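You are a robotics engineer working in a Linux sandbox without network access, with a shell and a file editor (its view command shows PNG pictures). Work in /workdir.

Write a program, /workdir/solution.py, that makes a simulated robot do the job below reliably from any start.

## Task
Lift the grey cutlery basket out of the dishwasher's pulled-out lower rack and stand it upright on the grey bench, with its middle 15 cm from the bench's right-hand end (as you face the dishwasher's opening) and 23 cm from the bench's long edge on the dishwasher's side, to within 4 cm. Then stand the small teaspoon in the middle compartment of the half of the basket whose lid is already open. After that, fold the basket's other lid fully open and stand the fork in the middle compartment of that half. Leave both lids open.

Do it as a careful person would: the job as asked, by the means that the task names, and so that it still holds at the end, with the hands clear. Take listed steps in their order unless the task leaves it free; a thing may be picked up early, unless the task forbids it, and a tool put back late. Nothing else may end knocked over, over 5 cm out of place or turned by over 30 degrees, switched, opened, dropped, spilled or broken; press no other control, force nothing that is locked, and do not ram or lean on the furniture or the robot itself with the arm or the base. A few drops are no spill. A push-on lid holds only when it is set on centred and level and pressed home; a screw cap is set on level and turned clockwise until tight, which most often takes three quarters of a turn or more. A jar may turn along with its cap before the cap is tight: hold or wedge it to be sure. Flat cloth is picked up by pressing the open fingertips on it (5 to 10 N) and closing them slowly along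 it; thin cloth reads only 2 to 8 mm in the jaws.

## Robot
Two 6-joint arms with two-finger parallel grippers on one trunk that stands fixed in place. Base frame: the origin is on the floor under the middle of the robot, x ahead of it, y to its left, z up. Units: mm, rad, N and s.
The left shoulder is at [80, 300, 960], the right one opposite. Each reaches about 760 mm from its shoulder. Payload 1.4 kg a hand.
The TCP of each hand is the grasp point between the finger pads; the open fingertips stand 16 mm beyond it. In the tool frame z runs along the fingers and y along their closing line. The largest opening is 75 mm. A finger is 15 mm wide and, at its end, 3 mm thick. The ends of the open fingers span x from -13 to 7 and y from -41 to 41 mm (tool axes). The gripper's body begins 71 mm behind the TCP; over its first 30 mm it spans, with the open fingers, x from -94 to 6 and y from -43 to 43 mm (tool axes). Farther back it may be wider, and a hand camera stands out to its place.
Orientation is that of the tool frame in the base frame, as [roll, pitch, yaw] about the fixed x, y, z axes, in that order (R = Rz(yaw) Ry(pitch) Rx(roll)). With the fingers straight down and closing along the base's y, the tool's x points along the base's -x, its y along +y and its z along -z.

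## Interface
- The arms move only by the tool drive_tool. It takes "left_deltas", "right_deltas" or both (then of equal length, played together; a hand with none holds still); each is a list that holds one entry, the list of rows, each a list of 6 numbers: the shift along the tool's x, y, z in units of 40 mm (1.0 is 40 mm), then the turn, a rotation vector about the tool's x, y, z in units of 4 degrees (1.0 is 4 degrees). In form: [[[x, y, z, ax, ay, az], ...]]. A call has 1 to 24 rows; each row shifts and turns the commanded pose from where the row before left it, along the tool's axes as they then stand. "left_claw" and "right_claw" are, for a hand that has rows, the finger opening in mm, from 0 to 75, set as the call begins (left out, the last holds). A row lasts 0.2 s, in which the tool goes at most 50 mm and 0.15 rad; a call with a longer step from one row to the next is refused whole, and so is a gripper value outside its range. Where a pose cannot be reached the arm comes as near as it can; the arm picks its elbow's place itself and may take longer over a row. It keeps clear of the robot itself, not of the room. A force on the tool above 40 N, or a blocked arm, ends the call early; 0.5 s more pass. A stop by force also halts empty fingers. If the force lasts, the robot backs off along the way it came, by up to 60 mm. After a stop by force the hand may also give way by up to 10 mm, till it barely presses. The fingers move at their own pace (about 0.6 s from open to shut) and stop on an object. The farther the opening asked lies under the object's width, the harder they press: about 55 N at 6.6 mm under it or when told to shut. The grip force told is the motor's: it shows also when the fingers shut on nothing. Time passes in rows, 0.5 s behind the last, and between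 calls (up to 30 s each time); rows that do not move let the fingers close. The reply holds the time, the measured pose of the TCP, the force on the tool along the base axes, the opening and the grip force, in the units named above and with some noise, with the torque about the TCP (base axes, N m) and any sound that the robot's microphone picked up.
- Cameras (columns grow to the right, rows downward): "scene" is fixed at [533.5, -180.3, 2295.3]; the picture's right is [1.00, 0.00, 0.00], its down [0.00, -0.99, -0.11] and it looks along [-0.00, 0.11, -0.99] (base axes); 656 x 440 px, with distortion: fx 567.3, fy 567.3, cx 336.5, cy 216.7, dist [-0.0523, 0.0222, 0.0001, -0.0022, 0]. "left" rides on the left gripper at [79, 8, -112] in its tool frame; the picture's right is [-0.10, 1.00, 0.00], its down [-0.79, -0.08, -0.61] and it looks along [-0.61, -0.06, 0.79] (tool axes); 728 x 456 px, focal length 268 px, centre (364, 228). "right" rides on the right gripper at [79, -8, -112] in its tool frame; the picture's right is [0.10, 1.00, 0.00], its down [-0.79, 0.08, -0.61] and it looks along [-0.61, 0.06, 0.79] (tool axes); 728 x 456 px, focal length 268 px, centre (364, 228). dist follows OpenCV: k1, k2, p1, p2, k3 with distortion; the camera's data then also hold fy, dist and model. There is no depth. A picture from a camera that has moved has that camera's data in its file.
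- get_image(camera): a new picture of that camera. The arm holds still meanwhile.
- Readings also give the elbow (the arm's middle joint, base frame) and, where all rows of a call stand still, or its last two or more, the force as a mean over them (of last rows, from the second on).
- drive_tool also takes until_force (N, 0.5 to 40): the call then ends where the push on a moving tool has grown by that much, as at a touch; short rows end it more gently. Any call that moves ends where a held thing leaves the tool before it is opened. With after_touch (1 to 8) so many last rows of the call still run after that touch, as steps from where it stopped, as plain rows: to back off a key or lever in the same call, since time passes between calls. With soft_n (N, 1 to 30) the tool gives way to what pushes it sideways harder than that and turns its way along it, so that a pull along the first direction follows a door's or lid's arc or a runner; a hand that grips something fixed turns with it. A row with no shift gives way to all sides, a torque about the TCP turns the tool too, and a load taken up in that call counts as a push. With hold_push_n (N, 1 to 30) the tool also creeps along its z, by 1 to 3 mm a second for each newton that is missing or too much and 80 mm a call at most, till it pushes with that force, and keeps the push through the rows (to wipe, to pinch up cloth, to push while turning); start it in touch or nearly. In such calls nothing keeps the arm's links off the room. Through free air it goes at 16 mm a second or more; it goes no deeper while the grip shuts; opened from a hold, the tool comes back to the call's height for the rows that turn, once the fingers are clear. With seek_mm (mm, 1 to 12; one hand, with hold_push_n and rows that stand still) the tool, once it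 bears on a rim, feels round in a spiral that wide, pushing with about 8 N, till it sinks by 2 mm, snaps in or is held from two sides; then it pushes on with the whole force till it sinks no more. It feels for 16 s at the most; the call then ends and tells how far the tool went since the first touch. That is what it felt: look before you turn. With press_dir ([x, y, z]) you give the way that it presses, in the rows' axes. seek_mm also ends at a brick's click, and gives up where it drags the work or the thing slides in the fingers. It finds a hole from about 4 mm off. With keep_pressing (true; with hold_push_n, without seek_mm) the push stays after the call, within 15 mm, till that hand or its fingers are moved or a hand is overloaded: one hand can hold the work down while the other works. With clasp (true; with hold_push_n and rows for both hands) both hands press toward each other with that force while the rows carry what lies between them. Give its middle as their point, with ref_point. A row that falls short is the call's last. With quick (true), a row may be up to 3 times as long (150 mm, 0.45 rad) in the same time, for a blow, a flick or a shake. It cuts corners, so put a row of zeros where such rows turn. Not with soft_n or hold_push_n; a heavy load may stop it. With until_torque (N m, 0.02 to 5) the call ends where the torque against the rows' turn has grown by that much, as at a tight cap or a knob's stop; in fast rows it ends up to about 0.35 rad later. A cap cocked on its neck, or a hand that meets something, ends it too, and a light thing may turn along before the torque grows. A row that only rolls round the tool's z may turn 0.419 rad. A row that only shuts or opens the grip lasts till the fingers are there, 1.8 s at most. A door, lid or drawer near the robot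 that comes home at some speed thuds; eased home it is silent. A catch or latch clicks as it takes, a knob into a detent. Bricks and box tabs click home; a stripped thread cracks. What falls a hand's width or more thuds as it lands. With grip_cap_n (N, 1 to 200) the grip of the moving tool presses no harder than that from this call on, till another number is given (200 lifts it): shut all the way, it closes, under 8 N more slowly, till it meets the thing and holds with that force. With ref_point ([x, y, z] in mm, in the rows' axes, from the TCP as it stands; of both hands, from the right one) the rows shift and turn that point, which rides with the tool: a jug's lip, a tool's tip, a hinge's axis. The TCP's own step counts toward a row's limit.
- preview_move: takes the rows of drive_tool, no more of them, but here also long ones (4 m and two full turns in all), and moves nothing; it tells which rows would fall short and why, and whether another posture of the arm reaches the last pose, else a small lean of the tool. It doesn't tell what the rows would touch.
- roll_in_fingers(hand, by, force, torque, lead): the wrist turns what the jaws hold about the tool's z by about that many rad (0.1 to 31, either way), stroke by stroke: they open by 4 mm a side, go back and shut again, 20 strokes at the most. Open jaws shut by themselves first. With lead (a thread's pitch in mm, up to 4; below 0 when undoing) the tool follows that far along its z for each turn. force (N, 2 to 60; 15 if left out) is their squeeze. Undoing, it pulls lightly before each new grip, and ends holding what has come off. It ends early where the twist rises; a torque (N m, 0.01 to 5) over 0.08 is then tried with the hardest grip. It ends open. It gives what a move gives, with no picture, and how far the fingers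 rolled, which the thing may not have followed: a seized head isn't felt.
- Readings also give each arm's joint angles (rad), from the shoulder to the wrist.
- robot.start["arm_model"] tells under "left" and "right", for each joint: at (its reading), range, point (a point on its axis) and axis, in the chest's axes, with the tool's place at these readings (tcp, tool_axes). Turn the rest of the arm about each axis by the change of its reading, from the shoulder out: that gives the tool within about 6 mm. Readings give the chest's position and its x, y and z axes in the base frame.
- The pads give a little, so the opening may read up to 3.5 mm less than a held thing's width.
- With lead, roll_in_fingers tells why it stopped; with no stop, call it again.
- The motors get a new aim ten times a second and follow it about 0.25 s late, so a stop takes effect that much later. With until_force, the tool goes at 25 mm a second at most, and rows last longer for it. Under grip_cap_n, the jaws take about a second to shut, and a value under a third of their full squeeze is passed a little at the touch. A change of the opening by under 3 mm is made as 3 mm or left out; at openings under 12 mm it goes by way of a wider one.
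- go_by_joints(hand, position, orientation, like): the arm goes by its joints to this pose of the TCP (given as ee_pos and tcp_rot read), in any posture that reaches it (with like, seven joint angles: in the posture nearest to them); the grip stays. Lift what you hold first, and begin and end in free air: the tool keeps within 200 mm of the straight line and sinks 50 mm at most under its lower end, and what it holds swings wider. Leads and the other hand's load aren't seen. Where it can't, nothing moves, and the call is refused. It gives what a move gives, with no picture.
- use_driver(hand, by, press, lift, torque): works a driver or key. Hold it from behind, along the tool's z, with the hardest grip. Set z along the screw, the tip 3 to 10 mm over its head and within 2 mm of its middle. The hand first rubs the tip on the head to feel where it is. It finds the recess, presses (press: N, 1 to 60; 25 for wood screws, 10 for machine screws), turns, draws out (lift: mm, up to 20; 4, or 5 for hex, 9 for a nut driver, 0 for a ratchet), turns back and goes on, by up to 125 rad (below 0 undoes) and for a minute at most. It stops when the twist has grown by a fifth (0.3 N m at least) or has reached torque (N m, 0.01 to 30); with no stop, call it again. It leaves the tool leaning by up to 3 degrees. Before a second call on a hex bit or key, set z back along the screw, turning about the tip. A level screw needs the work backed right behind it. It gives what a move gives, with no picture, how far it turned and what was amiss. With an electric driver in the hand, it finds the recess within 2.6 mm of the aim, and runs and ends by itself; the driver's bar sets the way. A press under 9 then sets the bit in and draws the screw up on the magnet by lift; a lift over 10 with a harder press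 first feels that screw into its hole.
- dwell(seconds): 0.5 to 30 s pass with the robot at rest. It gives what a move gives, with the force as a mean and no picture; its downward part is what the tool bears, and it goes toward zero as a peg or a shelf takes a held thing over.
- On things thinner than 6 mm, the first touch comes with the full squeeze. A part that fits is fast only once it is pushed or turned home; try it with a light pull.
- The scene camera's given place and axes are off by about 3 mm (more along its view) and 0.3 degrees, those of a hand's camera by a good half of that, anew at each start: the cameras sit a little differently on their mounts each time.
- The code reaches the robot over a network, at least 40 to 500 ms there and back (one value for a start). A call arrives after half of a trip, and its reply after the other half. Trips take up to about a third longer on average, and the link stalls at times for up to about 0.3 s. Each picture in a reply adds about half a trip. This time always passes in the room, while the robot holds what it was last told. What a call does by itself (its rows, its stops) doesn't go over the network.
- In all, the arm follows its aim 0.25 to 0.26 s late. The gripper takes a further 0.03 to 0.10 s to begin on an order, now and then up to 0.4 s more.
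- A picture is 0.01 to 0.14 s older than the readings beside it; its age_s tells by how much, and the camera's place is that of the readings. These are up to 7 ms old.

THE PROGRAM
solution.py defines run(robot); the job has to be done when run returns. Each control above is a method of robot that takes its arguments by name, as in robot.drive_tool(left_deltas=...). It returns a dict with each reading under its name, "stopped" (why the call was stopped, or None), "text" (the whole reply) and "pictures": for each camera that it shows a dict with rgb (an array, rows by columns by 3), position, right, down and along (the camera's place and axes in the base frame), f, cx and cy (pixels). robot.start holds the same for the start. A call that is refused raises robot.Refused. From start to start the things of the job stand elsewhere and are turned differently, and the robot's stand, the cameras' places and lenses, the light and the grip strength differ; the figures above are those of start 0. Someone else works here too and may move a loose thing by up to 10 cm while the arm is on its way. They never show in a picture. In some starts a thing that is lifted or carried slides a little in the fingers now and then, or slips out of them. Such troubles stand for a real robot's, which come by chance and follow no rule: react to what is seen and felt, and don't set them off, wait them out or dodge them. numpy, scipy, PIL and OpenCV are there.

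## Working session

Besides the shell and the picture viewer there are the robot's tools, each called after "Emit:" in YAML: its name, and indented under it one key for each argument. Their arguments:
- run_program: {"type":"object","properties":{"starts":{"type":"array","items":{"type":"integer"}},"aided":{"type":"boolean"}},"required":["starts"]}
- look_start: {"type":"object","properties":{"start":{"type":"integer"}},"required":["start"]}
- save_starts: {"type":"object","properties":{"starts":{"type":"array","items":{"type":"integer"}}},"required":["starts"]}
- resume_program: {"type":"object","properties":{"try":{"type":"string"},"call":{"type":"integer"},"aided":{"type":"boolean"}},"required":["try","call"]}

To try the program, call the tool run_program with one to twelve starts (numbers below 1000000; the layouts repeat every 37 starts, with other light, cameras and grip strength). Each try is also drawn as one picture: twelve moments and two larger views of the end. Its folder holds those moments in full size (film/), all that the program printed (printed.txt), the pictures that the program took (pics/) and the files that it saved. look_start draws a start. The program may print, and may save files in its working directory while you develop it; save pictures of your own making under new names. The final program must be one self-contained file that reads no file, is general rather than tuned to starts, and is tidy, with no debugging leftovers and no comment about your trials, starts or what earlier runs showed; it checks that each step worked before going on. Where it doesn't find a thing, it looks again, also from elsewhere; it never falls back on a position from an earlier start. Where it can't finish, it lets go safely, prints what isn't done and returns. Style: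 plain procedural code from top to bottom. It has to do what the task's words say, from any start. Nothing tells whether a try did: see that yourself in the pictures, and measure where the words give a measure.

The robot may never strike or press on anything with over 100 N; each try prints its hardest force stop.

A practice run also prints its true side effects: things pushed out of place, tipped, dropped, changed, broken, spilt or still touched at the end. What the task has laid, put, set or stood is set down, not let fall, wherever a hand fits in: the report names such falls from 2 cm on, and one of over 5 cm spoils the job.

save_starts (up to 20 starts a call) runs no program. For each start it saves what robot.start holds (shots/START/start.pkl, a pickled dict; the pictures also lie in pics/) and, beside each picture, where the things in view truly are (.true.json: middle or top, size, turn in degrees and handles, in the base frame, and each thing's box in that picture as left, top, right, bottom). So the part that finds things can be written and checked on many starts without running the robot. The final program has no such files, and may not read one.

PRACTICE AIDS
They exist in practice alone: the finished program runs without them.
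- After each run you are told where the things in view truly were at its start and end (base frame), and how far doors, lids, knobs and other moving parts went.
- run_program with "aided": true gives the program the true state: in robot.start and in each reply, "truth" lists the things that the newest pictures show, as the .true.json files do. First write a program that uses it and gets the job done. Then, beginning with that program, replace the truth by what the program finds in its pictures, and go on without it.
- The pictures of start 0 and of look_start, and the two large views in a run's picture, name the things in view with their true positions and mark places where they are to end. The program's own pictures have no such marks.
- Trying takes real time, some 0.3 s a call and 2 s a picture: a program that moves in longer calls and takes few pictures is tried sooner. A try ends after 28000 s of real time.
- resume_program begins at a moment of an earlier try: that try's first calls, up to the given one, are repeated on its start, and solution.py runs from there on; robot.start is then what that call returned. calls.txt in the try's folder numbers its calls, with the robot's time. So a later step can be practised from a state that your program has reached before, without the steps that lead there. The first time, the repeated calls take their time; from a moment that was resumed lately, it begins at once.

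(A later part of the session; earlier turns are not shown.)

Emit:
run_program:
  starts: [3000,3001,3002,3003,3004,3005,3006,3007,3008,3009,3010,3019]
  aided: true

```text
start 3000: the program ran to its end; ended at 559 s after 309 calls; force stops 0; side effects: none; picture: runs/044_start3000/film.png
truly, at the start (base frame, mm): cutlery basket middle [696.0, -236.0, 946.0], turned 165.0 degrees; loading bench top [1000.0, 85.0, 710.0], turned -180.0 degrees; teaspoon middle [379.0, 312.0, 717.0], turned -120.0 degrees; right basket lid middle [649.0, -224.0, 965.0], turned to -0.0 degrees (shut 0.0, open 86.0); fork middle [251.0, 341.0, 721.0], turned -117.0 degrees; basket middle right well top [659.0, -226.0, 840.0], turned 165.0 degrees; steel dishwasher lower rack middle [710.0, -292.0, 880.0], slid to 525.0 (shut 0.0, open 525.0); left basket lid middle [710.0, -240.0, 1001.0], turned to 86.0 degrees (shut 0.0, open 86.0); steel dishwasher door middle [717.0, -266.0, 764.0], turned to 90.0 degrees (shut 0.0, open 90.0)
truly, at the end (base frame, mm): cutlery basket middle [332.0, -44.0, 819.0], turned -105.0 degrees; loading bench top [1000.0, 85.0, 710.0], turned -180.0 degrees; teaspoon middle [346.0, -9.0, 779.0], turned 49.0 degrees; basket middle left well top [342.0, -6.0, 713.0], turned -105.0 degrees; right basket lid middle [328.0, -58.0, 874.0], turned to 86.0 degrees (shut 0.0, open 86.0); fork middle [323.0, -79.0, 809.0], turned -103.0 degrees; basket middle right well top [322.0, -81.0, 713.0], turned -105.0 degrees; left basket lid middle [336.0, -30.0, 874.0], turned to 86.0 degrees (shut 0.0, open 86.0)
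truly, parts that move: right basket lid turns from 0 (shut) to 86 (open) degrees: -0 at the start, -0 to 86 on the way, 86 at the end; steel dishwasher lower rack slides from 0 (shut) to 525 (open) mm: 525 at the start, 525 to 525 on the way, 525 at the end; left basket lid turns from 0 (shut) to 86 (open) degrees: 86 at the start, 79 to 86 on the way, 86 at the end; steel dishwasher door turns from 0 (shut) to 90 (open) degrees: 90 at the start, 90 to 90 on the way, 90 at the end; steel dishwasher tablet cover slides from 0 (shut) to 66 (open) mm: 66 at the start, 66 to 66 on the way, 66 at the end; steel dishwasher cover release key slides from 0 (shut) to 2 (open) mm: -0 at the start, -0 to -0 on the way, -0 at the end
72 13r56/-56 13r56/-72 13r74/-56 10r56/-56u 10r48/-72u 10r56/-72u 10r64/-56u 10r48/-56u [  -4.7    1.4   -3.8   -1.2  -58.8   10.6   -5.9   -1.1 -255.2    5.8]
relay fork 18.905285319337068 right [393.8 160.9 710. ] -0.1000000000000065 [ 0.7  0.  -0.7] 0.0
fork seen [291.4 261.2 719.5] 119.00596700665825
fork tracked [291.2 255.4 716.3] 119.00985342412807 0.2702403511546012
227 touch r t 423.6 p [312.6 226.5 729.9] err [ 2.9  4.4 13.1] [ 1.2 -0.6  0. ] F [-4.1, -6.4, 3.0] open 50.0
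sits [-34.8  -5.2  14.1] [-37.9   0.   14.6] 7.9
in hand 0.64 [-1.3 -0.9 -0.5] [-0.1 -0.3  0.1]
basket off by [-0.9  9.9  0. ]
fork options 14r64/-56 13r64/-72 13r56/-56 13r56/-72 13r74/-56 10r56/-56u 10r48/-72u 10r56/-72u 10r64/-56u 10r48/-56u [ 18.8  12.5   9.6  -6.4  12.6   6.5 -16.1  -9.5  15.9  -0.1]
fork seen [402.4 161.3 708.8] -0.17040686146218798
fork tracked [394.  160.6 711.1] -0.6848058302921814 0.22342890140704746
264 touch r t 488.6 p [334.3 162.9 730.9] err [0.6 1.5 7. ] [ 0.1 -0.6 -0.3] F [-3.0, -7.0, 4.6] open 50.0
sits [-58.2   5.1  20.7] [-60.3   0.   18.8] 9.4
in hand 0.52 [ 1.6 -1.  -0. ] [ 0.2 -0.  -1. ]
basket seen [-3.3 -2.5  6. ] [  57.5 -169.6   19. ]
in hand 0.51 [0.4 0.8 0.3] [ 0.7 -0.2  0.6]
basket seen [ 0.9 13.8  3.1] [  62.4 -134.5   24. ]
standing 13.48956298828125 [ 54.5  -0.2 166.8] 0
basket seen [0.7 6.6 1.5] [  67.  -124.9   24. ]
282 foot [ 55.2   1.  134.5] r t 512.8 p [ 317.6  -93.1 1012.6] err [1.1 1.  2.5] [ 0.4 -0.1 -0.3] F [-3.4, -0.6, -1.7] open 9.4
283 foot [56.1 -0.7 98. ] r t 514.2 p [316.7 -93.4 976.1] err [0.2 0.6 1. ] [ 0.4  0.3 -0.3] F [0.1, -0.2, 1.1] open 9.4
284 foot [55.3 -0.1 58.4] r t 515.6 p [317.3 -93.  936.5] err [0.8 1.1 1.4] [ 0.5  0.3 -0.3] F [1.9, 0.6, 1.3] open 9.4
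285 foot [55.5  0.2 23.3] r t 517.0 p [317.4 -93.2 901.4] err [0.9 0.8 1.3] [ 0.5  0.3 -0.3] F [-2.9, 0.6, 1.6] open 9.4
292 touch [50.7  2.2 -0.9] 26 r t 522.7 p [319.  -91.3 877.2] err [2.5 2.7 5.1] [ 1.3 -0.2  0.3] F [0.5, 0.3, 3.6] open 9.4
basket off by [-1.  10.2  0. ]
basket seen [-1.5  4.3  8.7] [  64.5 -113.7   23. ]
lid 1 87.25 0.24855 [200.8  13.7 316.4]
Setback: the lid is not to be seen clearly
   at call 299 t 536.2 ['check_the_end', 'open_lid', 'measure_lid']
basket off by [-1.1 10.2  0. ]
basket seen [-5.1 19.1  3.4] [  65.3 -104.    19. ]
lid 1 82.0 0.51824856 [283.9  41.  248.8]
basket off by [-1.  10.2  0. ]
basket seen [ 6.3  8.4 -3. ] [75.9 22.6 24. ]
lid -1 90.25 0.815301 [-255.3   -6.5  250.1]
basket off by [-1.1 10.2  0. ]
Done.

start 3001: the program ran to its end; ended at 580 s after 281 calls; force stops 1, the hardest at 40 N; side effects: none; picture: runs/044_start3001/film.png
truly, at the start (base frame, mm): cutlery basket middle [696.0, -236.0, 946.0], turned 165.0 degrees; loading bench top [1000.0, 85.0, 710.0], turned -180.0 degrees; teaspoon middle [581.0, 223.0, 717.0], turned -78.0 degrees; right basket lid middle [649.0, -224.0, 965.0], turned to -0.0 degrees (shut 0.0, open 86.0); fork middle [258.0, 313.0, 721.0], turned 10.0 degrees; steel dishwasher lower rack middle [710.0, -292.0, 880.0], slid to 525.0 (shut 0.0, open 525.0); left basket lid middle [710.0, -240.0, 1001.0], turned to 86.0 degrees (shut 0.0, open 86.0); steel dishwasher door middle [717.0, -266.0, 764.0], turned to 90.0 degrees (shut 0.0, open 90.0)
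truly, at the end (base frame, mm): cutlery basket middle [334.0, -40.0, 819.0], turned -105.0 degrees; loading bench top [1000.0, 85.0, 710.0], turned -180.0 degrees; teaspoon middle [343.0, -3.0, 780.0], turned 70.0 degrees; basket middle left well top [344.0, -2.0, 713.0], turned -105.0 degrees; right basket lid middle [330.0, -54.0, 874.0], turned to 86.0 degrees (shut 0.0, open 86.0); fork middle [325.0, -76.0, 809.0], turned -103.0 degrees; left basket lid middle [337.0, -26.0, 874.0], turned to 85.9 degrees (shut 0.0, open 86.0)
truly, parts that move: right basket lid turns from 0 (shut) to 86 (open) degrees: -0 at the start, -0 to 86 on the way, 86 at the end; steel dishwasher lower rack slides from 0 (shut) to 525 (open) mm: 525 at the start, 525 to 525 on the way, 525 at the end; left basket lid turns from 0 (shut) to 86 (open) degrees: 86 at the start, 81.3 to 86 on the way, 85.9 at the end; steel dishwasher door turns from 0 (shut) to 90 (open) degrees: 90 at the start, 90 to 90 on the way, 90 at the end; steel dishwasher tablet cover slides from 0 (shut) to 66 (open) mm: 66 at the start, 66 to 66 on the way, 66 at the end; steel dishwasher cover release key slides from 0 (shut) to 2 (open) mm: -0 at the start, -0 to -0 on the way, -0 at the end
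imit at 40 N (the readings are from after the stop); the commanded pose is now the measured one
   at call 179 t 389.5 ['stand_piece', 'pick_up', 'take_hold', 'set_claw', 'drive']
find fork [291.8 269.1 710. ] [('fork', np.float64(0.35), array([288., 271.]))]
basket off by [ 0.9 12.2  0.1]
fork options 13r56/-72 13r64/-72 13r56/-56 13r74/-56 13r64/-56 10r56/-56u 10r48/-56u 10r48/-72u [-64.6 -64.7 -70.9 -73.5 -70.5  -0.4  -5.5 -18. ]
relay fork 13.574243605789455 left [289.7 270.7 710. ] 120.10000000000001 [ 0.  0. -1.] 0.0
fork seen [284.5 274.9 705.7] 113.9806997050284
fork tracked [286.6 274.5 708.4] 114.60432041905426 0.33932302444047246
200 touch l t 445.6 p [292.8 255.3 724.1] err [-2.9  0.8  5.6] [-0.   0.4  0.6] F [-3.3, -0.7, 11.7] open 49.8
sits [-21.2   0.1  15.8] [-22.   0.  16.] 7.6
in hand 0.56 [ 1.  -0.5 -0.2] [-0.   0.   0.3]
basket off by [ 1.3 12.1  0.1]
fork options 13r56/-72 13r64/-72 13r56/-56 13r74/-56 13r64/-56 10r56/-56u 10r48/-56u 9r48/-72u [  2.8  13.6   4.9 -64.9   7.5   0.1  10.   -1.3]
fork seen [293.8 270.  716.1] 118.9894130280742
fork tracked [295.7 270.3 716.6] 119.17835296618176 0.22675254774510167
244 touch r t 512.6 p [327.6 224.  732.5] err [ 2.5  6.3 15.2] [ 1.1 -0.8  0.3] F [-7.2, -8.8, 4.7] open 49.8
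sits [-55.4  -5.   15.8] [-60.3   0.   18.8] 9.1
in hand 0.67 [-5.5 -0.7 -0.2] [-0.2  0.1  0.1]
basket seen [-0.3  1.6 -2.5] [ 82.2 -67.4  23. ]
in hand 0.23 [-8.2  0.2 -0.1] [ 0.4  0.  -0.1]
basket seen [-0.9 -0.3  0.4] [  82.3 -118.7   23. ]
standing 13.3148193359375 [ 58.2   1.3 159.4] 0
basket seen [-0.9 -0.3  0.4] [  72.4 -131.1   24. ]
258 foot [ 58.9   2.  132.2] r t 536.1 p [323.3 -97.7 992.7] err [ 0.9 -0.2  0.2] [-0.3  0.  -0.1] F [-0.5, 1.2, 1.6] open 9.1
260 foot [57.6  1.2 97.7] r t 538.8 p [322.9 -97.2 958.2] err [0.6 0.3 0.7] [0.  0.1 0.1] F [0.7, 0.3, 1.8] open 9.1
261 foot [56.8  0.6 56.8] r t 540.7 p [322.2 -96.4 917.3] err [-0.2  1.1 -0.2] [0.1 0.  0.1] F [2.0, -0.3, 1.3] open 9.1
262 foot [57.  -0.  21.7] r t 542.3 p [321.6 -96.6 882.2] err [-0.7  0.8 -0.3] [ 0.2  0.1 -0.1] F [0.2, -1.3, 2.6] open 9.1
268 touch [52.2  1.4  3.7] 26 r t 548.5 p [322.5 -94.7 864.2] err [0.2 2.8 5.7] [ 1.  -0.5  0.5] F [-2.0, -0.5, 4.6] open 9.1
basket off by [ 1.  12.4  0.1]
basket seen [-1.3  5.  -3.3] [ 85.8 -54.7  24. ]
lid 1 81.25 0.34454533 [239.1  18.5 361.8]
basket off by [ 0.8 12.4  0.1]
basket seen [-5.8  5.  -0.3] [77.3 26.3 24. ]
lid -1 91.0 0.7966246 [-236.5    0.6  319.2]
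basket off by [ 0.9 12.4  0.1]
Done.

start 3002: the program ran to its end; ended at 1028 s after 333 calls; force stops 0; side effects: none; picture: runs/044_start3002/film.png
truly, at the start (base frame, mm): cutlery basket middle [696.0, -286.0, 946.0], turned 165.0 degrees; loading bench top [1000.0, 35.0, 710.0], turned -180.0 degrees; teaspoon middle [509.0, 199.0, 717.0], turned 136.0 degrees; basket middle left well top [734.0, -296.0, 840.0], turned 165.0 degrees; right basket lid middle [649.0, -274.0, 965.0], turned to -0.0 degrees (shut 0.0, open 86.0); fork middle [321.0, 310.0, 721.0], turned -20.0 degrees; basket middle right well top [659.0, -276.0, 840.0], turned 165.0 degrees; steel dishwasher lower rack middle [710.0, -342.0, 880.0], slid to 525.0 (shut 0.0, open 525.0); left basket lid middle [710.0, -290.0, 1001.0], turned to 86.0 degrees (shut 0.0, open 86.0); steel dishwasher door middle [717.0, -316.0, 764.0], turned to 90.0 degrees (shut 0.0, open 90.0)
truly, at the end (base frame, mm): cutlery basket middle [331.0, -92.0, 819.0], turned -105.0 degrees; loading bench top [1000.0, 35.0, 710.0], turned -180.0 degrees; teaspoon middle [349.0, -54.0, 778.0], turned 100.0 degrees; right basket lid middle [318.0, -139.0, 838.0], turned to -0.0 degrees (shut 0.0, open 86.0); fork middle [321.0, 310.0, 721.0], turned -20.0 degrees; basket middle right well top [321.0, -130.0, 713.0], turned -105.0 degrees; left basket lid middle [334.0, -78.0, 874.0], turned to 86.0 degrees (shut 0.0, open 86.0)
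truly, parts that move: right basket lid turns from 0 (shut) to 86 (open) degrees: -0 at the start, -0 to -0 on the way, -0 at the end; steel dishwasher lower rack slides from 0 (shut) to 525 (open) mm: 525 at the start, 525 to 525 on the way, 525 at the end; left basket lid turns from 0 (shut) to 86 (open) degrees: 86 at the start, 85.4 to 86 on the way, 86 at the end; steel dishwasher door turns from 0 (shut) to 90 (open) degrees: 90 at the start, 90 to 90 on the way, 90 at the end; steel dishwasher tablet cover slides from 0 (shut) to 66 (open) mm: 66 at the start, 66 to 66 on the way, 66 at the end; steel dishwasher cover release key slides from 0 (shut) to 2 (open) mm: -0 at the start, -0 to -0 on the way, -0 at the end
', np.float64(0.1), array([ 362., -277.])), ('fork', np.float64(0.08), array([ 397., -308.]))]
find teaspoon [ 502.5 -255.4  710. ] [('fork', np.float64(0.25), array([ 338., -219.])), ('teaspoon', np.float64(0.17), array([ 393., -315.])), ('fork', np.float64(0.15), array([ 316., -294.])), ('teaspoon', np.float64(0.12), array([ 422., -278.])), ('teaspoon', np.float64(0.11), array([ 393., -257.])), ('fork', np.float64(0.11), array([ 428., -245.]))]
find teaspoon [ 338.2 -219.4  713.2] [('fork', np.float64(0.23), array([ 341., -212.])), ('teaspoon', np.float64(0.18), array([ 208., -234.])), ('fork', np.float64(0.14), array([ 396., -311.])), ('fork', np.float64(0.11), array([ 425., -212.]))]
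find teaspoon [ 340.8 -211.9  716.6] [('fork', np.float64(0.2), array([ 337., -210.])), ('teaspoon', np.float64(0.16), array([ 234., -180.])), ('teaspoon', np.float64(0.15), array([ 425., -245.])), ('teaspoon', np.float64(0.11), array([ 320., -246.]))]
find teaspoon [219.2 350.7 705. ] [('fork', np.float64(0.47), array([312., 311.])), ('fork', np.float64(0.17), array([227., 345.])), ('fork', np.float64(0.12), array([278., 288.])), ('fork', np.float64(0.1), array([404., 290.]))]
find teaspoon [280.7 309.5 711.1] [('fork', np.float64(0.48), array([314., 309.])), ('fork', np.float64(0.15), array([211., 353.])), ('fork', np.float64(0.09), array([414., 283.])), ('fork', np.float64(0.08), array([410., 260.]))]
find teaspoon [404.5 268.1 713.1] [('fork', np.float64(0.45), array([317., 308.])), ('fork', np.float64(0.08), array([421., 281.]))]
Setback: the teaspoon is not to be seen on the bench
   at call 333 t 1027.6 ['stand_piece']
Traceback (most recent call last):
  File "solution.py", line 1914, in run
    try: _run(_Spy(robot))
         ~~~~^^^^^^^^^^^^^
  File "solution.py", line 1881, in run
    while steps and attempt(*steps[0][1:]):
                    ~~~~~~~^^^^^^^^^^^^^^^
  File "solution.py", line 1862, in attempt
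    _note(trouble)  #D
    ~~~~~^^^^^^^^^
  File "solution.py", line 1911, in _note
    if not isinstance(trouble, (Setback, WORLD['robot'].Refused)) or _SEEN.count(_SEEN[-1]) >= 5: raise trouble
                                                                                                  ^^^^^^^^^^^^^
  File "solution.py", line 1858, in attempt
    step(*args)
    ~~~~^^^^^^^
  File "solution.py", line 1802, in stand_piece
    raise Setback('the %s is not to be seen on the bench' % name)
<run_path>.Setback: the teaspoon is not to be seen on the bench

start 3003: the program ran to its end; ended at 457 s after 255 calls; force stops 0; side effects: none; picture: runs/044_start3003/film.png
truly, at the start (base frame, mm): cutlery basket middle [696.0, -286.0, 946.0], turned 165.0 degrees; teaspoon middle [407.0, 204.0, 717.0], turned 101.0 degrees; right basket lid middle [649.0, -274.0, 965.0], turned to -0.0 degrees (shut 0.0, open 86.0); fork middle [243.0, 157.0, 721.0], turned 91.0 degrees; steel dishwasher lower rack middle [710.0, -342.0, 880.0], slid to 525.0 (shut 0.0, open 525.0); left basket lid middle [710.0, -290.0, 1001.0], turned to 86.0 degrees (shut 0.0, open 86.0); steel dishwasher door middle [717.0, -316.0, 764.0], turned to 90.0 degrees (shut 0.0, open 90.0)
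truly, at the end (base frame, mm): cutlery basket middle [330.0, -86.0, 819.0], turned -99.0 degrees; teaspoon middle [337.0, -48.0, 780.0], turned 69.0 degrees; right basket lid middle [328.0, -100.0, 874.0], turned to 86.0 degrees (shut 0.0, open 86.0); fork middle [326.0, -125.0, 809.0], turned -102.0 degrees; basket middle right well top [324.0, -124.0, 713.0], turned -99.0 degrees; left basket lid middle [332.0, -71.0, 874.0], turned to 85.9 degrees (shut 0.0, open 86.0)
truly, parts that move: right basket lid turns from 0 (shut) to 86 (open) degrees: -0 at the start, -0 to 86 on the way, 86 at the end; steel dishwasher lower rack slides from 0 (shut) to 525 (open) mm: 525 at the start, 525 to 525 on the way, 525 at the end; left basket lid turns from 0 (shut) to 86 (open) degrees: 86 at the start, 82.7 to 86 on the way, 85.9 at the end; steel dishwasher door turns from 0 (shut) to 90 (open) degrees: 90 at the start, 90 to 90 on the way, 90 at the end; steel dishwasher tablet cover slides from 0 (shut) to 66 (open) mm: 66 at the start, 66 to 66 on the way, 66 at the end; steel dishwasher cover release key slides from 0 (shut) to 2 (open) mm: -0 at the start, -0 to -0 on the way, -0 at the end
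 0.0, -3.3] open 0.0
basket off by [-5.5 16.6  0.2]
basket seen [ 3.9 -1.  -8.6] [ 82.2 -83.4  24. ]
lid 1 86.5 0.5497088 [250.7 -37.8 330.5]
basket off by [-5.2 16.8  0.1]
fork options 14r56/-72 13r56/-56 13r64/-72 13r74/-56 13r64/-56 11r48/-72u 11r56/-56u 11r48/-56u 10r64/-56u 10r64/-72u 10r56/-72u [-150.8 -156.7 -150.4 -158.2 -155.8  -48.1  -55.4  -48.1  -46.5  -46.5  -58.3]
relay fork 32.337009609949575 left [287.8 237.  710. ] 125.2 [-0.6  0.  -0.8] 0.0
fork seen [245.6 157.  708.4] 90.96912118543986
fork tracked [247.9 156.7 709.9] 90.927827052365 0.42331118180826766
177 touch l t 342.1 p [248.6 113.7 727.9] err [0.  1.6 4.5] [-0.2 -0.1 -0.1] F [-3.0, 2.3, 12.5] open 49.8
sits [-44.3  -0.9  18. ] [-44.6   0.   15.5] 8.8
in hand 0.51 [ 7.5 -1.1 -0.4] [-0.   0.  -0.5]
basket off by [-5.4 16.8  0.1]
fork options 13r56/-56 13r64/-72 13r56/-72 13r74/-56 13r64/-56 11r48/-72u 11r56/-56u 11r48/-56u 10r64/-56u 10r64/-72u 10r56/-72u [ 25.8  30.   22.4  13.2  28.8  19.3  14.8  29.7 -57.4   4.9  19.6]
fork seen [297.3 223.6 724.7] 125.30717156402605
fork tracked [299.1 228.7 723.3] 124.53518999747723 0.33219250840275905
218 touch r t 399.3 p [345.3 169.2 738.7] err [ 3.   3.4 18.6] [ 0.5 -0.6 -0.1] F [-4.7, -5.8, 4.3] open 50.4
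sits [-73.8  -7.5  15.4] [-76.3   0.   18.8] 9.9
in hand 0.69 [-0.2  1.3 -0.1] [ 0.  -0.   0.8]
basket seen [ 4.9 -3.9 -7.5] [ 75.1 -45.1  23. ]
in hand 0.71 [-0.2 -0.  -0.3] [0.2 0.  0.3]
basket seen [-1.3 -0.2 -1.1] [ 86.6 -80.9  24. ]
standing 13.44158935546875 [ 56.1  -1.3 180.5] 0
basket seen [-2.1  1.6 -0.8] [ 81.1 -64.5  24. ]
232 foot [ 57.9  -2.2 131.2] r t 419.9 p [ 321.4 -144.4 1006.5] err [-0.7  0.2 -0.7] [ 0.   0.2 -0. ] F [-2.5, 0.4, -4.5] open 9.8
234 foot [58.1 -0.5 97.1] r t 422.1 p [ 322.8 -144.7  972.3] err [ 0.7 -0.1  0.1] [-0.   0.2 -0. ] F [0.3, 0.7, 2.2] open 9.8
235 foot [57.2  2.3 56.6] r t 423.8 p [ 323.6 -144.5  931.8] err [ 1.4  0.2 -0.4] [ 0.  -0.5 -0. ] F [-0.3, -0.4, 1.7] open 9.8
236 foot [57.7  2.5 22.7] r t 425.3 p [ 323.7 -144.9  897.9] err [ 1.6 -0.3  0.7] [ 0.1 -0.4 -0. ] F [0.3, 0.1, 2.5] open 9.8
242 touch [51.4  5.5  3.7] 26 r t 430.3 p [ 325.7 -142.4  878.8] err [3.6 2.2 5.6] [ 1.1 -1.   0.4] F [-0.1, 1.4, 4.6] open 9.8
basket off by [-5.2 16.7  0.1]
basket seen [ 3.7 -2.4 -7.1] [ 79.3 -40.3  24. ]
lid 1 87.25 0.4487956 [221.8  -3.7 345.5]
basket off by [-4.9 17.2  0.1]
basket seen [ 2.2  1.6 -0.2] [80.1 23.9 24. ]
lid -1 88.75 0.80368096 [-221.9   16.6  322. ]
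basket off by [-4.9 16.8  0.1]
Done.

start 3004: the program ran to its end; ended at 417 s after 219 calls; force stops 0; side effects: none; picture: runs/044_start3004/film.png
truly, at the start (base frame, mm): cutlery basket middle [696.0, -236.0, 946.0], turned 165.0 degrees; loading bench top [1000.0, 85.0, 710.0], turned -180.0 degrees; teaspoon middle [405.0, 310.0, 717.0], turned -151.0 degrees; right basket lid middle [649.0, -224.0, 965.0], turned to -0.0 degrees (shut 0.0, open 86.0); fork middle [251.0, 178.0, 721.0], turned -131.0 degrees; basket middle right well top [659.0, -226.0, 840.0], turned 165.0 degrees; steel dishwasher lower rack middle [710.0, -292.0, 880.0], slid to 525.0 (shut 0.0, open 525.0); left basket lid middle [710.0, -240.0, 1001.0], turned to 86.0 degrees (shut 0.0, open 86.0); steel dishwasher door middle [717.0, -266.0, 764.0], turned to 90.0 degrees (shut 0.0, open 90.0)
truly, at the end (base frame, mm): cutlery basket middle [330.0, -44.0, 819.0], turned -105.0 degrees; loading bench top [1000.0, 85.0, 710.0], turned -180.0 degrees; teaspoon middle [337.0, -9.0, 771.0], turned 34.0 degrees; right basket lid middle [326.0, -58.0, 874.0], turned to 86.0 degrees (shut 0.0, open 86.0); fork middle [316.0, -77.0, 810.0], turned -94.0 degrees; basket middle right well top [319.0, -82.0, 713.0], turned -105.0 degrees; left basket lid middle [333.0, -30.0, 874.0], turned to 85.9 degrees (shut 0.0, open 86.0)
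truly, parts that move: right basket lid turns from 0 (shut) to 86 (open) degrees: -0 at the start, -0 to 86 on the way, 86 at the end; steel dishwasher lower rack slides from 0 (shut) to 525 (open) mm: 525 at the start, 525 to 525 on the way, 525 at the end; left basket lid turns from 0 (shut) to 86 (open) degrees: 86 at the start, 79.8 to 86 on the way, 85.9 at the end; steel dishwasher door turns from 0 (shut) to 90 (open) degrees: 90 at the start, 90 to 90 on the way, 90 at the end; steel dishwasher tablet cover slides from 0 (shut) to 66 (open) mm: 66 at the start, 66 to 66 on the way, 66 at the end; steel dishwasher cover release key slides from 0 (shut) to 2 (open) mm: -0 at the start, -0 to -0 on the way, -0 at the end
6 -1.8 -0.6] [ 0.3 -0.3 -0.1] F [-2.2, -3.0, 3.6] open 0.0
basket off by [-2.9  9.4  0.1]
basket seen [ 1.   9.5 -1.5] [ 61.7 -50.5  24. ]
lid 1 89.5 0.59093964 [264.   20.9 306.8]
basket off by [-0.8  8.8  0.1]
fork options 14r64/-56 13r64/-72 13r56/-56 13r56/-72 13r74/-56 10r64/-56u 10r48/-72u 10r56/-72u 10r56/-56u 10r48/-56u [-255.2 -255.2 -255.2 -255.2 -255.2 -255.2 -255.2 -255.2 -255.2 -255.2]
relay fork 24.310144184271444 left [424.6 176.8 710. ] -5.199999999999983 [ 0.  0. -1.] 0.0
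fork seen [247.  177.3 711.8] -130.89717163082227
fork tracked [250.8 179.7 709.9] -130.64336297513347 0.45909966724172435
146 touch l t 294.8 p [286.  225.6 726. ] err [-3.2  1.1  6.1] [-0.   0.1  0.3] F [-4.0, 2.0, 16.7] open 49.6
sits [-58.7   1.1  15.8] [-59.   0.  16.] 9.6
in hand 0.0 [0. 0. 0.] [-0. -0. -0.]
basket off by [-1.1  8.8  0.1]
fork options 14r64/-56 13r64/-72 13r56/-72 13r56/-56 13r74/-56 10r48/-72u 10r56/-56u 10r64/-56u 10r48/-56u [  14.4   18.5   19.7   24.3  -90.1   15.1  -62.1 -255.2   15.3]
fork seen [426.9 180.8 718. ] -4.521790939576311
fork tracked [419.7 184.  719.1] -4.843056251693782 0.20572000405465232
184 touch r t 355.9 p [358.6 190.7 734. ] err [1.1 1.5 6. ] [ 0.5 -0.8 -0.1] F [-3.3, -11.6, 5.6] open 50.0
sits [-60.1   4.   15.4] [-62.5   0.   18.9] 10.0
in hand 0.57 [ 6.1 -0.5 -0.6] [-0.   0.  -0.6]
basket seen [ 1.3  7.5 -1.3] [ 76.6 -32.4  23. ]
in hand 0.53 [-5.2  1.  -0.4] [0.1 0.1 0.3]
basket seen [-1.8 -0.6  2.1] [ 78.4 -66.9  24. ]
standing 13.3121337890625 [ 61.6   2.6 167.9] 0
basket seen [-1.  -0.1  1.3] [ 69.1 -85.1  24. ]
198 foot [ 57.    0.5 131.8] r t 379.4 p [ 318.7 -102.1 1003.1] err [-0.7  0.4 -0.2] [ 0.2  0.3 -0.1] F [0.1, -0.9, 0.7] open 9.6
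199 foot [56.7  0.4 96.7] r t 380.9 p [ 318.4 -101.8  968. ] err [-1.   0.7 -0.3] [ 0.3  0.2 -0.2] F [4.2, -1.6, 1.9] open 9.6
200 foot [57.2  0.4 56.7] r t 382.6 p [ 318.5 -102.2  927.9] err [-0.9  0.3 -0.4] [ 0.3  0.3 -0.3] F [-3.0, 0.2, 0.3] open 9.6
201 foot [56.9  0.6 21.9] r t 384.0 p [ 318.7 -101.6  893.1] err [-0.7  0.9 -0.1] [ 0.2  0.4 -0.2] F [0.0, -1.5, 2.5] open 9.6
206 touch [50.6  2.7  7.9] 26 r t 388.4 p [320.1 -98.3 879.1] err [0.7 4.1 5.8] [ 1.  -0.4  0. ] F [-0.8, -1.1, 4.5] open 9.6
basket off by [-3.   9.4  0.1]
basket seen [ 2.3  8.4 -1.3] [ 76.3 -26.4  24. ]
lid 1 88.0 0.55056155 [233.7   2.4 338.9]
basket off by [-1.   8.9  0.1]
basket seen [-3.2  6.1  1.6] [ 80.9 -19.8  24. ]
lid -1 88.75 0.7608268 [-208.    17.9  356.6]
basket off by [-0.6  8.9  0.1]
Done.

start 3005: the program ran to its end; ended at 522 s after 300 calls; force stops 0; side effects: none; picture: runs/044_start3005/film.png
truly, at the start (base frame, mm): cutlery basket middle [696.0, -236.0, 946.0], turned 165.0 degrees; loading bench top [1000.0, 85.0, 710.0], turned -180.0 degrees; teaspoon middle [559.0, 200.0, 717.0], turned 11.0 degrees; right basket lid middle [649.0, -224.0, 965.0], turned to -0.0 degrees (shut 0.0, open 86.0); fork middle [334.0, 124.0, 721.0], turned 3.0 degrees; basket middle right well top [659.0, -226.0, 840.0], turned 165.0 degrees; steel dishwasher lower rack middle [710.0, -292.0, 880.0], slid to 525.0 (shut 0.0, open 525.0); left basket lid middle [710.0, -240.0, 1001.0], turned to 86.0 degrees (shut 0.0, open 86.0); steel dishwasher door middle [717.0, -266.0, 764.0], turned to 90.0 degrees (shut 0.0, open 90.0)
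truly, at the end (base frame, mm): cutlery basket middle [334.0, -38.0, 819.0], turned -105.0 degrees; loading bench top [1000.0, 85.0, 710.0], turned -180.0 degrees; teaspoon middle [346.0, -2.0, 779.0], turned 58.0 degrees; basket middle left well top [344.0, 0.0, 713.0], turned -105.0 degrees; right basket lid middle [330.0, -52.0, 874.0], turned to 86.0 degrees (shut 0.0, open 86.0); fork middle [326.0, -72.0, 810.0], turned -91.0 degrees; basket middle right well top [324.0, -76.0, 713.0], turned -105.0 degrees; left basket lid middle [338.0, -24.0, 874.0], turned to 86.0 degrees (shut 0.0, open 86.0)
truly, parts that move: right basket lid turns from 0 (shut) to 86 (open) degrees: -0 at the start, -0 to 86 on the way, 86 at the end; steel dishwasher lower rack slides from 0 (shut) to 525 (open) mm: 525 at the start, 525 to 525 on the way, 525 at the end; left basket lid turns from 0 (shut) to 86 (open) degrees: 86 at the start, 80.8 to 86 on the way, 86 at the end; steel dishwasher door turns from 0 (shut) to 90 (open) degrees: 90 at the start, 90 to 90 on the way, 90 at the end; steel dishwasher tablet cover slides from 0 (shut) to 66 (open) mm: 66 at the start, 66 to 66 on the way, 66 at the end; steel dishwasher cover release key slides from 0 (shut) to 2 (open) mm: -0 at the start, -0 to -0 on the way, -0 at the end
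22.1 -71.1 907.2] err [ 0.4 -1.2 -5. ] [-0.9  0.9  0.2] F [-0.7, -2.6, 0.3] open 0.0
basket off by [ 2.5 14.1  0. ]
basket seen [-3.4  5.9 -1.1] [ 57.7 -57.8  23. ]
lid 1 88.0 0.6452196 [263.   15.7 314. ]
basket off by [ 2.5 14.1  0. ]
fork options 14r64/-56 13r64/-72 13r56/-56 13r56/-72 13r74/-56 10r56/-56u 10r48/-56u 10r48/-72u 10r64/-56u [-256.8 -256.5 -257.  -256.7 -256.8  -47.7  -46.   -42.   -43.6]
relay fork 14.445755004882812 left [424.4 181.2 710. ] -5.200000000000008 [-0.3  0.  -1. ] 0.0
fork seen [361.  193.2 714.9] 58.81676472539236
fork tracked [358.8 193.4 714.3] 59.135572782811685 0.3966343379946991
219 touch l t 396.2 p [349.5 171.8 729.2] err [ 2.7 -1.5  6.8] [-0.1  0.1 -0.4] F [-5.3, 1.4, 7.8] open 49.6
sits [-23.   -3.6  15.1] [-23.5   0.   18.1] 7.8
in hand 0.69 [ 2.2  1.1 -0. ] [-0.1 -0.1  1.1]
basket off by [ 2.5 14.2  0. ]
fork options 14r64/-56 13r64/-72 13r56/-56 13r56/-72 13r74/-56 10r56/-56u 10r48/-56u 10r64/-56u 9r48/-72u [  10.3   10.9   20.     9.9 -255.2 -255.2   11.2 -255.2    9.7]
fork seen [409.1 183.2 708.8] -5.397351157491347
fork tracked [409.7 183.4 710.4] -5.87881884992638 0.3279050604430115
261 touch r t 458.2 p [347.4 192.9 726.4] err [-0.2  3.1 11.1] [ 0.5 -0.7 -0.2] F [-5.5, -13.6, 7.2] open 49.9
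sits [-61.7   4.5  16.3] [-62.5   0.   18.9] 9.6
in hand 0.63 [ 1.4 -1.8 -0.1] [-0.1 -0.  -0.9]
basket seen [-2.1  4.9 -0.4] [ 59.8 -49.   23. ]
in hand 0.48 [-2.   0.4 -0.3] [0.2 0.1 0.7]
basket seen [-2.6  3.7 -1. ] [ 56.1 -51.6  22. ]
standing 13.37469482421875 [ 63.4   9.4 166.2] 0
basket seen [-0.4 -2.8  1.9] [ 58.2 -94.6  24. ]
275 foot [ 58.2   2.1 131. ] r t 480.9 p [ 325.1  -98.7 1000.1] err [-0.2 -0.8 -1. ] [-0.1  0.2 -0.2] F [-0.5, -1.6, 1.0] open 9.6
278 foot [56.6  2.4 96.6] r t 484.1 p [325.1 -97.1 965.7] err [-0.2  0.7 -0.4] [-0.1 -0.   0.2] F [2.8, -1.0, -1.1] open 9.6
279 foot [55.6  5.  58.7] r t 485.6 p [327.6 -97.2 927.8] err [2.3 0.6 1.6] [ 0.  -0.1 -0.1] F [2.7, -0.4, 1.7] open 9.6
280 foot [54.9  5.5 24.8] r t 487.1 p [327.5 -97.  893.9] err [2.2 0.9 2.7] [ 0.2 -0.3 -0.1] F [0.0, -1.9, 2.2] open 9.6
287 touch [47.2  4.1  3.3] 26 r t 493.3 p [328.  -92.7 872.1] err [2.7 5.2 9. ] [ 1.5 -0.4  0.3] F [-0.1, -1.9, 5.1] open 9.6
basket off by [ 2.8 14.3  0. ]
basket seen [-3.7  6.3 -0.6] [ 63.7 -50.6  24. ]
lid 1 84.25 0.51044655 [227.3  10.9 341.1]
basket off by [ 2.8 14.3  0. ]
basket seen [0.8 3.7 2. ] [71.3 12.2 24. ]
lid -1 90.25 0.7470029 [-220.6   12.9  322. ]
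basket off by [ 2.7 14.3  0. ]
Done.

start 3006: the program ran to its end; ended at 467 s after 212 calls; force stops 0; side effects: none; picture: runs/044_start3006/film.png
truly, at the start (base frame, mm): cutlery basket middle [696.0, -236.0, 946.0], turned 165.0 degrees; loading bench top [1000.0, 85.0, 710.0], turned -180.0 degrees; teaspoon middle [460.0, 351.0, 717.0], turned 83.0 degrees; right basket lid middle [649.0, -224.0, 965.0], turned to -0.0 degrees (shut 0.0, open 86.0); fork middle [241.0, 358.0, 721.0], turned -93.0 degrees; basket middle right well top [659.0, -226.0, 840.0], turned 165.0 degrees; steel dishwasher lower rack middle [710.0, -292.0, 880.0], slid to 525.0 (shut 0.0, open 525.0); left basket lid middle [710.0, -240.0, 1001.0], turned to 86.0 degrees (shut 0.0, open 86.0); steel dishwasher door middle [717.0, -266.0, 764.0], turned to 90.0 degrees (shut 0.0, open 90.0)
truly, at the end (base frame, mm): cutlery basket middle [331.0, -46.0, 819.0], turned -105.0 degrees; loading bench top [1000.0, 85.0, 710.0], turned -180.0 degrees; teaspoon middle [329.0, -5.0, 777.0], turned 27.0 degrees; right basket lid middle [327.0, -60.0, 874.0], turned to 86.0 degrees (shut 0.0, open 86.0); fork middle [326.0, -80.0, 810.0], turned -102.0 degrees; basket middle right well top [320.0, -84.0, 713.0], turned -105.0 degrees; left basket lid middle [334.0, -32.0, 874.0], turned to 86.0 degrees (shut 0.0, open 86.0)
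truly, parts that move: right basket lid turns from 0 (shut) to 86 (open) degrees: -0 at the start, -0 to 86 on the way, 86 at the end; steel dishwasher lower rack slides from 0 (shut) to 525 (open) mm: 525 at the start, 525 to 525 on the way, 525 at the end; left basket lid turns from 0 (shut) to 86 (open) degrees: 86 at the start, 81.7 to 86 on the way, 86 at the end; steel dishwasher door turns from 0 (shut) to 90 (open) degrees: 90 at the start, 90 to 90 on the way, 90 at the end; steel dishwasher tablet cover slides from 0 (shut) to 66 (open) mm: 66 at the start, 66 to 66 on the way, 66 at the end; steel dishwasher cover release key slides from 0 (shut) to 2 (open) mm: -0 at the start, -0 to -0 on the way, -0 at the end
ver lid [212.4 -75.3  46.4]
117 swept r t 269.1 p [316.4 -79.4 906.5] err [ 0.8 -0.9 -1.8] [-0.3  0.3  0.2] F [-0.6, -2.4, 3.2] open 0.0
basket off by [-1.1  7.5 -0. ]
basket seen [-1.2  5.3  6. ] [  79.4 -111.    24. ]
lid 1 91.0 0.58215743 [259.7  21.2 300.3]
basket off by [-1.1  7.6 -0. ]
fork options 14r64/-56 13r64/-72 13r74/-56 13r56/-72 13r56/-56 10r56/-56u 10r48/-56u 10r64/-56u 10r48/-72u [-255.2 -255.2 -255.2 -255.2 -255.2 -255.2 -255.2 -255.2 -255.2]
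relay fork 22.80706787109375 left [390.1 161.8 710. ] -0.2000000000000003 [-0.1  0.  -1. ] 0.0
fork seen [234.9 369.7 713. ] -92.81333836287844
fork tracked [238.5 370.7 712.6] -92.52415501182016 0.37204225142655617
140 touch l t 324.3 p [240.3 427.3 726.1] err [-0.7 -0.1  6.3] [0.8 0.2 0.4] F [-3.9, -5.2, 23.4] open 49.8
sits [-58.    0.7  13.9] [-56.7   0.   17.2] 9.8
in hand 0.0 [ 0. -0.  0.] [ 0. -0. -0.]
basket off by [-1.1  7.6 -0.1]
fork options 14r64/-56 13r64/-72 13r74/-56 13r56/-72 13r56/-56 10r56/-56u 10r48/-56u 10r64/-56u 10r48/-72u [ 24.9   8.9  26.1 -10.1   5.9   2.8  -3.8  12.2 -19.8]
fork seen [388.4 164.4 709.9] -0.3111168106971196
fork tracked [382.  166.6 710.8] -0.364334456515907 0.19599492007420674
175 touch r t 392.9 p [325.8 170.4 725.6] err [ 1.4  3.4 10.7] [ 0.8 -0.6 -0.1] F [-2.6, -7.5, 4.7] open 49.8
sits [-55.1   4.9  15.5] [-57.5   0.   18.1] 9.5
in hand 0.63 [ 5.2 -0.8  0.1] [-0.1  0.  -0.7]
basket seen [-0.2  7.   5.2] [ 79.2 -51.8  23. ]
in hand 0.64 [-2.1  0.5 -0.4] [-0.1  0.   0.9]
standing 13.469482421875 [ 52.    3.  165.1] 0
basket seen [-0.6 -5.8  2. ] [ 55.5 -69.7  24. ]
189 foot [ 57.4   0.2 131.7] r t 418.9 p [ 315.7  -96.2 1005.9] err [ 0.   0.7 -0.4] [-0.1  0.1  0.3] F [5.4, -1.6, 0.0] open 9.5
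190 foot [58.4  1.4 96.4] r t 420.7 p [316.4 -97.5 970.7] err [ 0.7 -0.6 -0.6] [-0.2  0.  -0.1] F [-2.1, -0.2, 1.8] open 9.5
191 foot [57.8  1.8 55.9] r t 422.7 p [316.8 -97.  930.1] err [ 1.1 -0.1 -1.2] [-0.2  0.  -0.1] F [-0.2, -0.8, 3.8] open 9.5
192 foot [57.2  2.9 20.9] r t 424.5 p [317.9 -96.8 895.1] err [ 2.3  0.1 -1.2] [-0.2  0.  -0.1] F [-1.7, 0.8, 2.0] open 9.5
199 touch [52.5  7.6 -0.4] 26 r t 433.0 p [319.7 -95.5 873.9] err [4.  1.4 5.7] [ 0.5 -1.5  0.2] F [0.3, -0.7, 4.3] open 9.5
basket off by [-1.1  7.4 -0. ]
basket seen [-1.2  7.9  4.8] [ 83.4 -72.5  24. ]
lid 1 83.5 0.46749756 [231.3  10.7 334.2]
basket off by [-1.1  7.5 -0. ]
basket seen [4.6 6.5 2.2] [77.5 12.8 24. ]
lid -1 91.75 0.8136407 [-215.7   -7.8  322.6]
basket off by [-1.3  7.5 -0. ]
Done.

start 3007: the program ran to its end; ended at 693 s after 247 calls; force stops 0; side effects: none; picture: runs/044_start3007/film.png
truly, at the start (base frame, mm): cutlery basket middle [696.0, -236.0, 946.0], turned 165.0 degrees; loading bench top [1000.0, 85.0, 710.0], turned -180.0 degrees; teaspoon middle [532.0, 216.0, 717.0], turned -155.0 degrees; right basket lid middle [649.0, -224.0, 965.0], turned to -0.0 degrees (shut 0.0, open 86.0); fork middle [263.0, 296.0, 721.0], turned -104.0 degrees; steel dishwasher lower rack middle [710.0, -292.0, 880.0], slid to 525.0 (shut 0.0, open 525.0); left basket lid middle [710.0, -240.0, 1001.0], turned to 86.0 degrees (shut 0.0, open 86.0); steel dishwasher door middle [717.0, -266.0, 764.0], turned to 90.0 degrees (shut 0.0, open 90.0)
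truly, at the end (base frame, mm): cutlery basket middle [330.0, -41.0, 819.0], turned -106.0 degrees; loading bench top [1000.0, 85.0, 710.0], turned -180.0 degrees; teaspoon middle [440.0, 58.0, 718.0], turned 154.0 degrees; right basket lid middle [317.0, -88.0, 838.0], turned to -0.0 degrees (shut 0.0, open 86.0); fork middle [263.0, 296.0, 721.0], turned -104.0 degrees; basket middle right well top [319.0, -78.0, 713.0], turned -106.0 degrees; left basket lid middle [334.0, -27.0, 874.0], turned to 85.9 degrees (shut 0.0, open 86.0)
truly, parts that move: right basket lid turns from 0 (shut) to 86 (open) degrees: -0 at the start, -0 to -0 on the way, -0 at the end; steel dishwasher lower rack slides from 0 (shut) to 525 (open) mm: 525 at the start, 525 to 525 on the way, 525 at the end; left basket lid turns from 0 (shut) to 86 (open) degrees: 86 at the start, 79.7 to 86 on the way, 85.9 at the end; steel dishwasher door turns from 0 (shut) to 90 (open) degrees: 90 at the start, 90 to 90 on the way, 90 at the end; steel dishwasher tablet cover slides from 0 (shut) to 66 (open) mm: 66 at the start, 66 to 66 on the way, 66 at the end; steel dishwasher cover release key slides from 0 (shut) to 2 (open) mm: -0 at the start, -0 to -0 on the way, -0 at the end
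n', np.float64(0.08), array([ 246., -154.]))]
find teaspoon [502.7 -26.3 710. ] [('teaspoon', np.float64(0.21), array([437.,  51.])), ('teaspoon', np.float64(0.17), array([354.,  47.])), ('fork', np.float64(0.16), array([321.,  61.])), ('teaspoon', np.float64(0.15), array([441.,  84.]))]
find teaspoon [437.   51.1 702.3] [('teaspoon', np.float64(0.37), array([435.,  51.])), ('teaspoon', np.float64(0.09), array([351.,  86.]))]
basket off by [-5.6 15.5  0.1]
teaspoon options 12l64/-48 12l56/-48 10l74/-48 [-255.2 -255.2 -255.2]
relay teaspoon -3.6062850952148438 right [362.3 193.4 710. ] -179.9 [-0.4  0.  -0.9] -14.999999999999998
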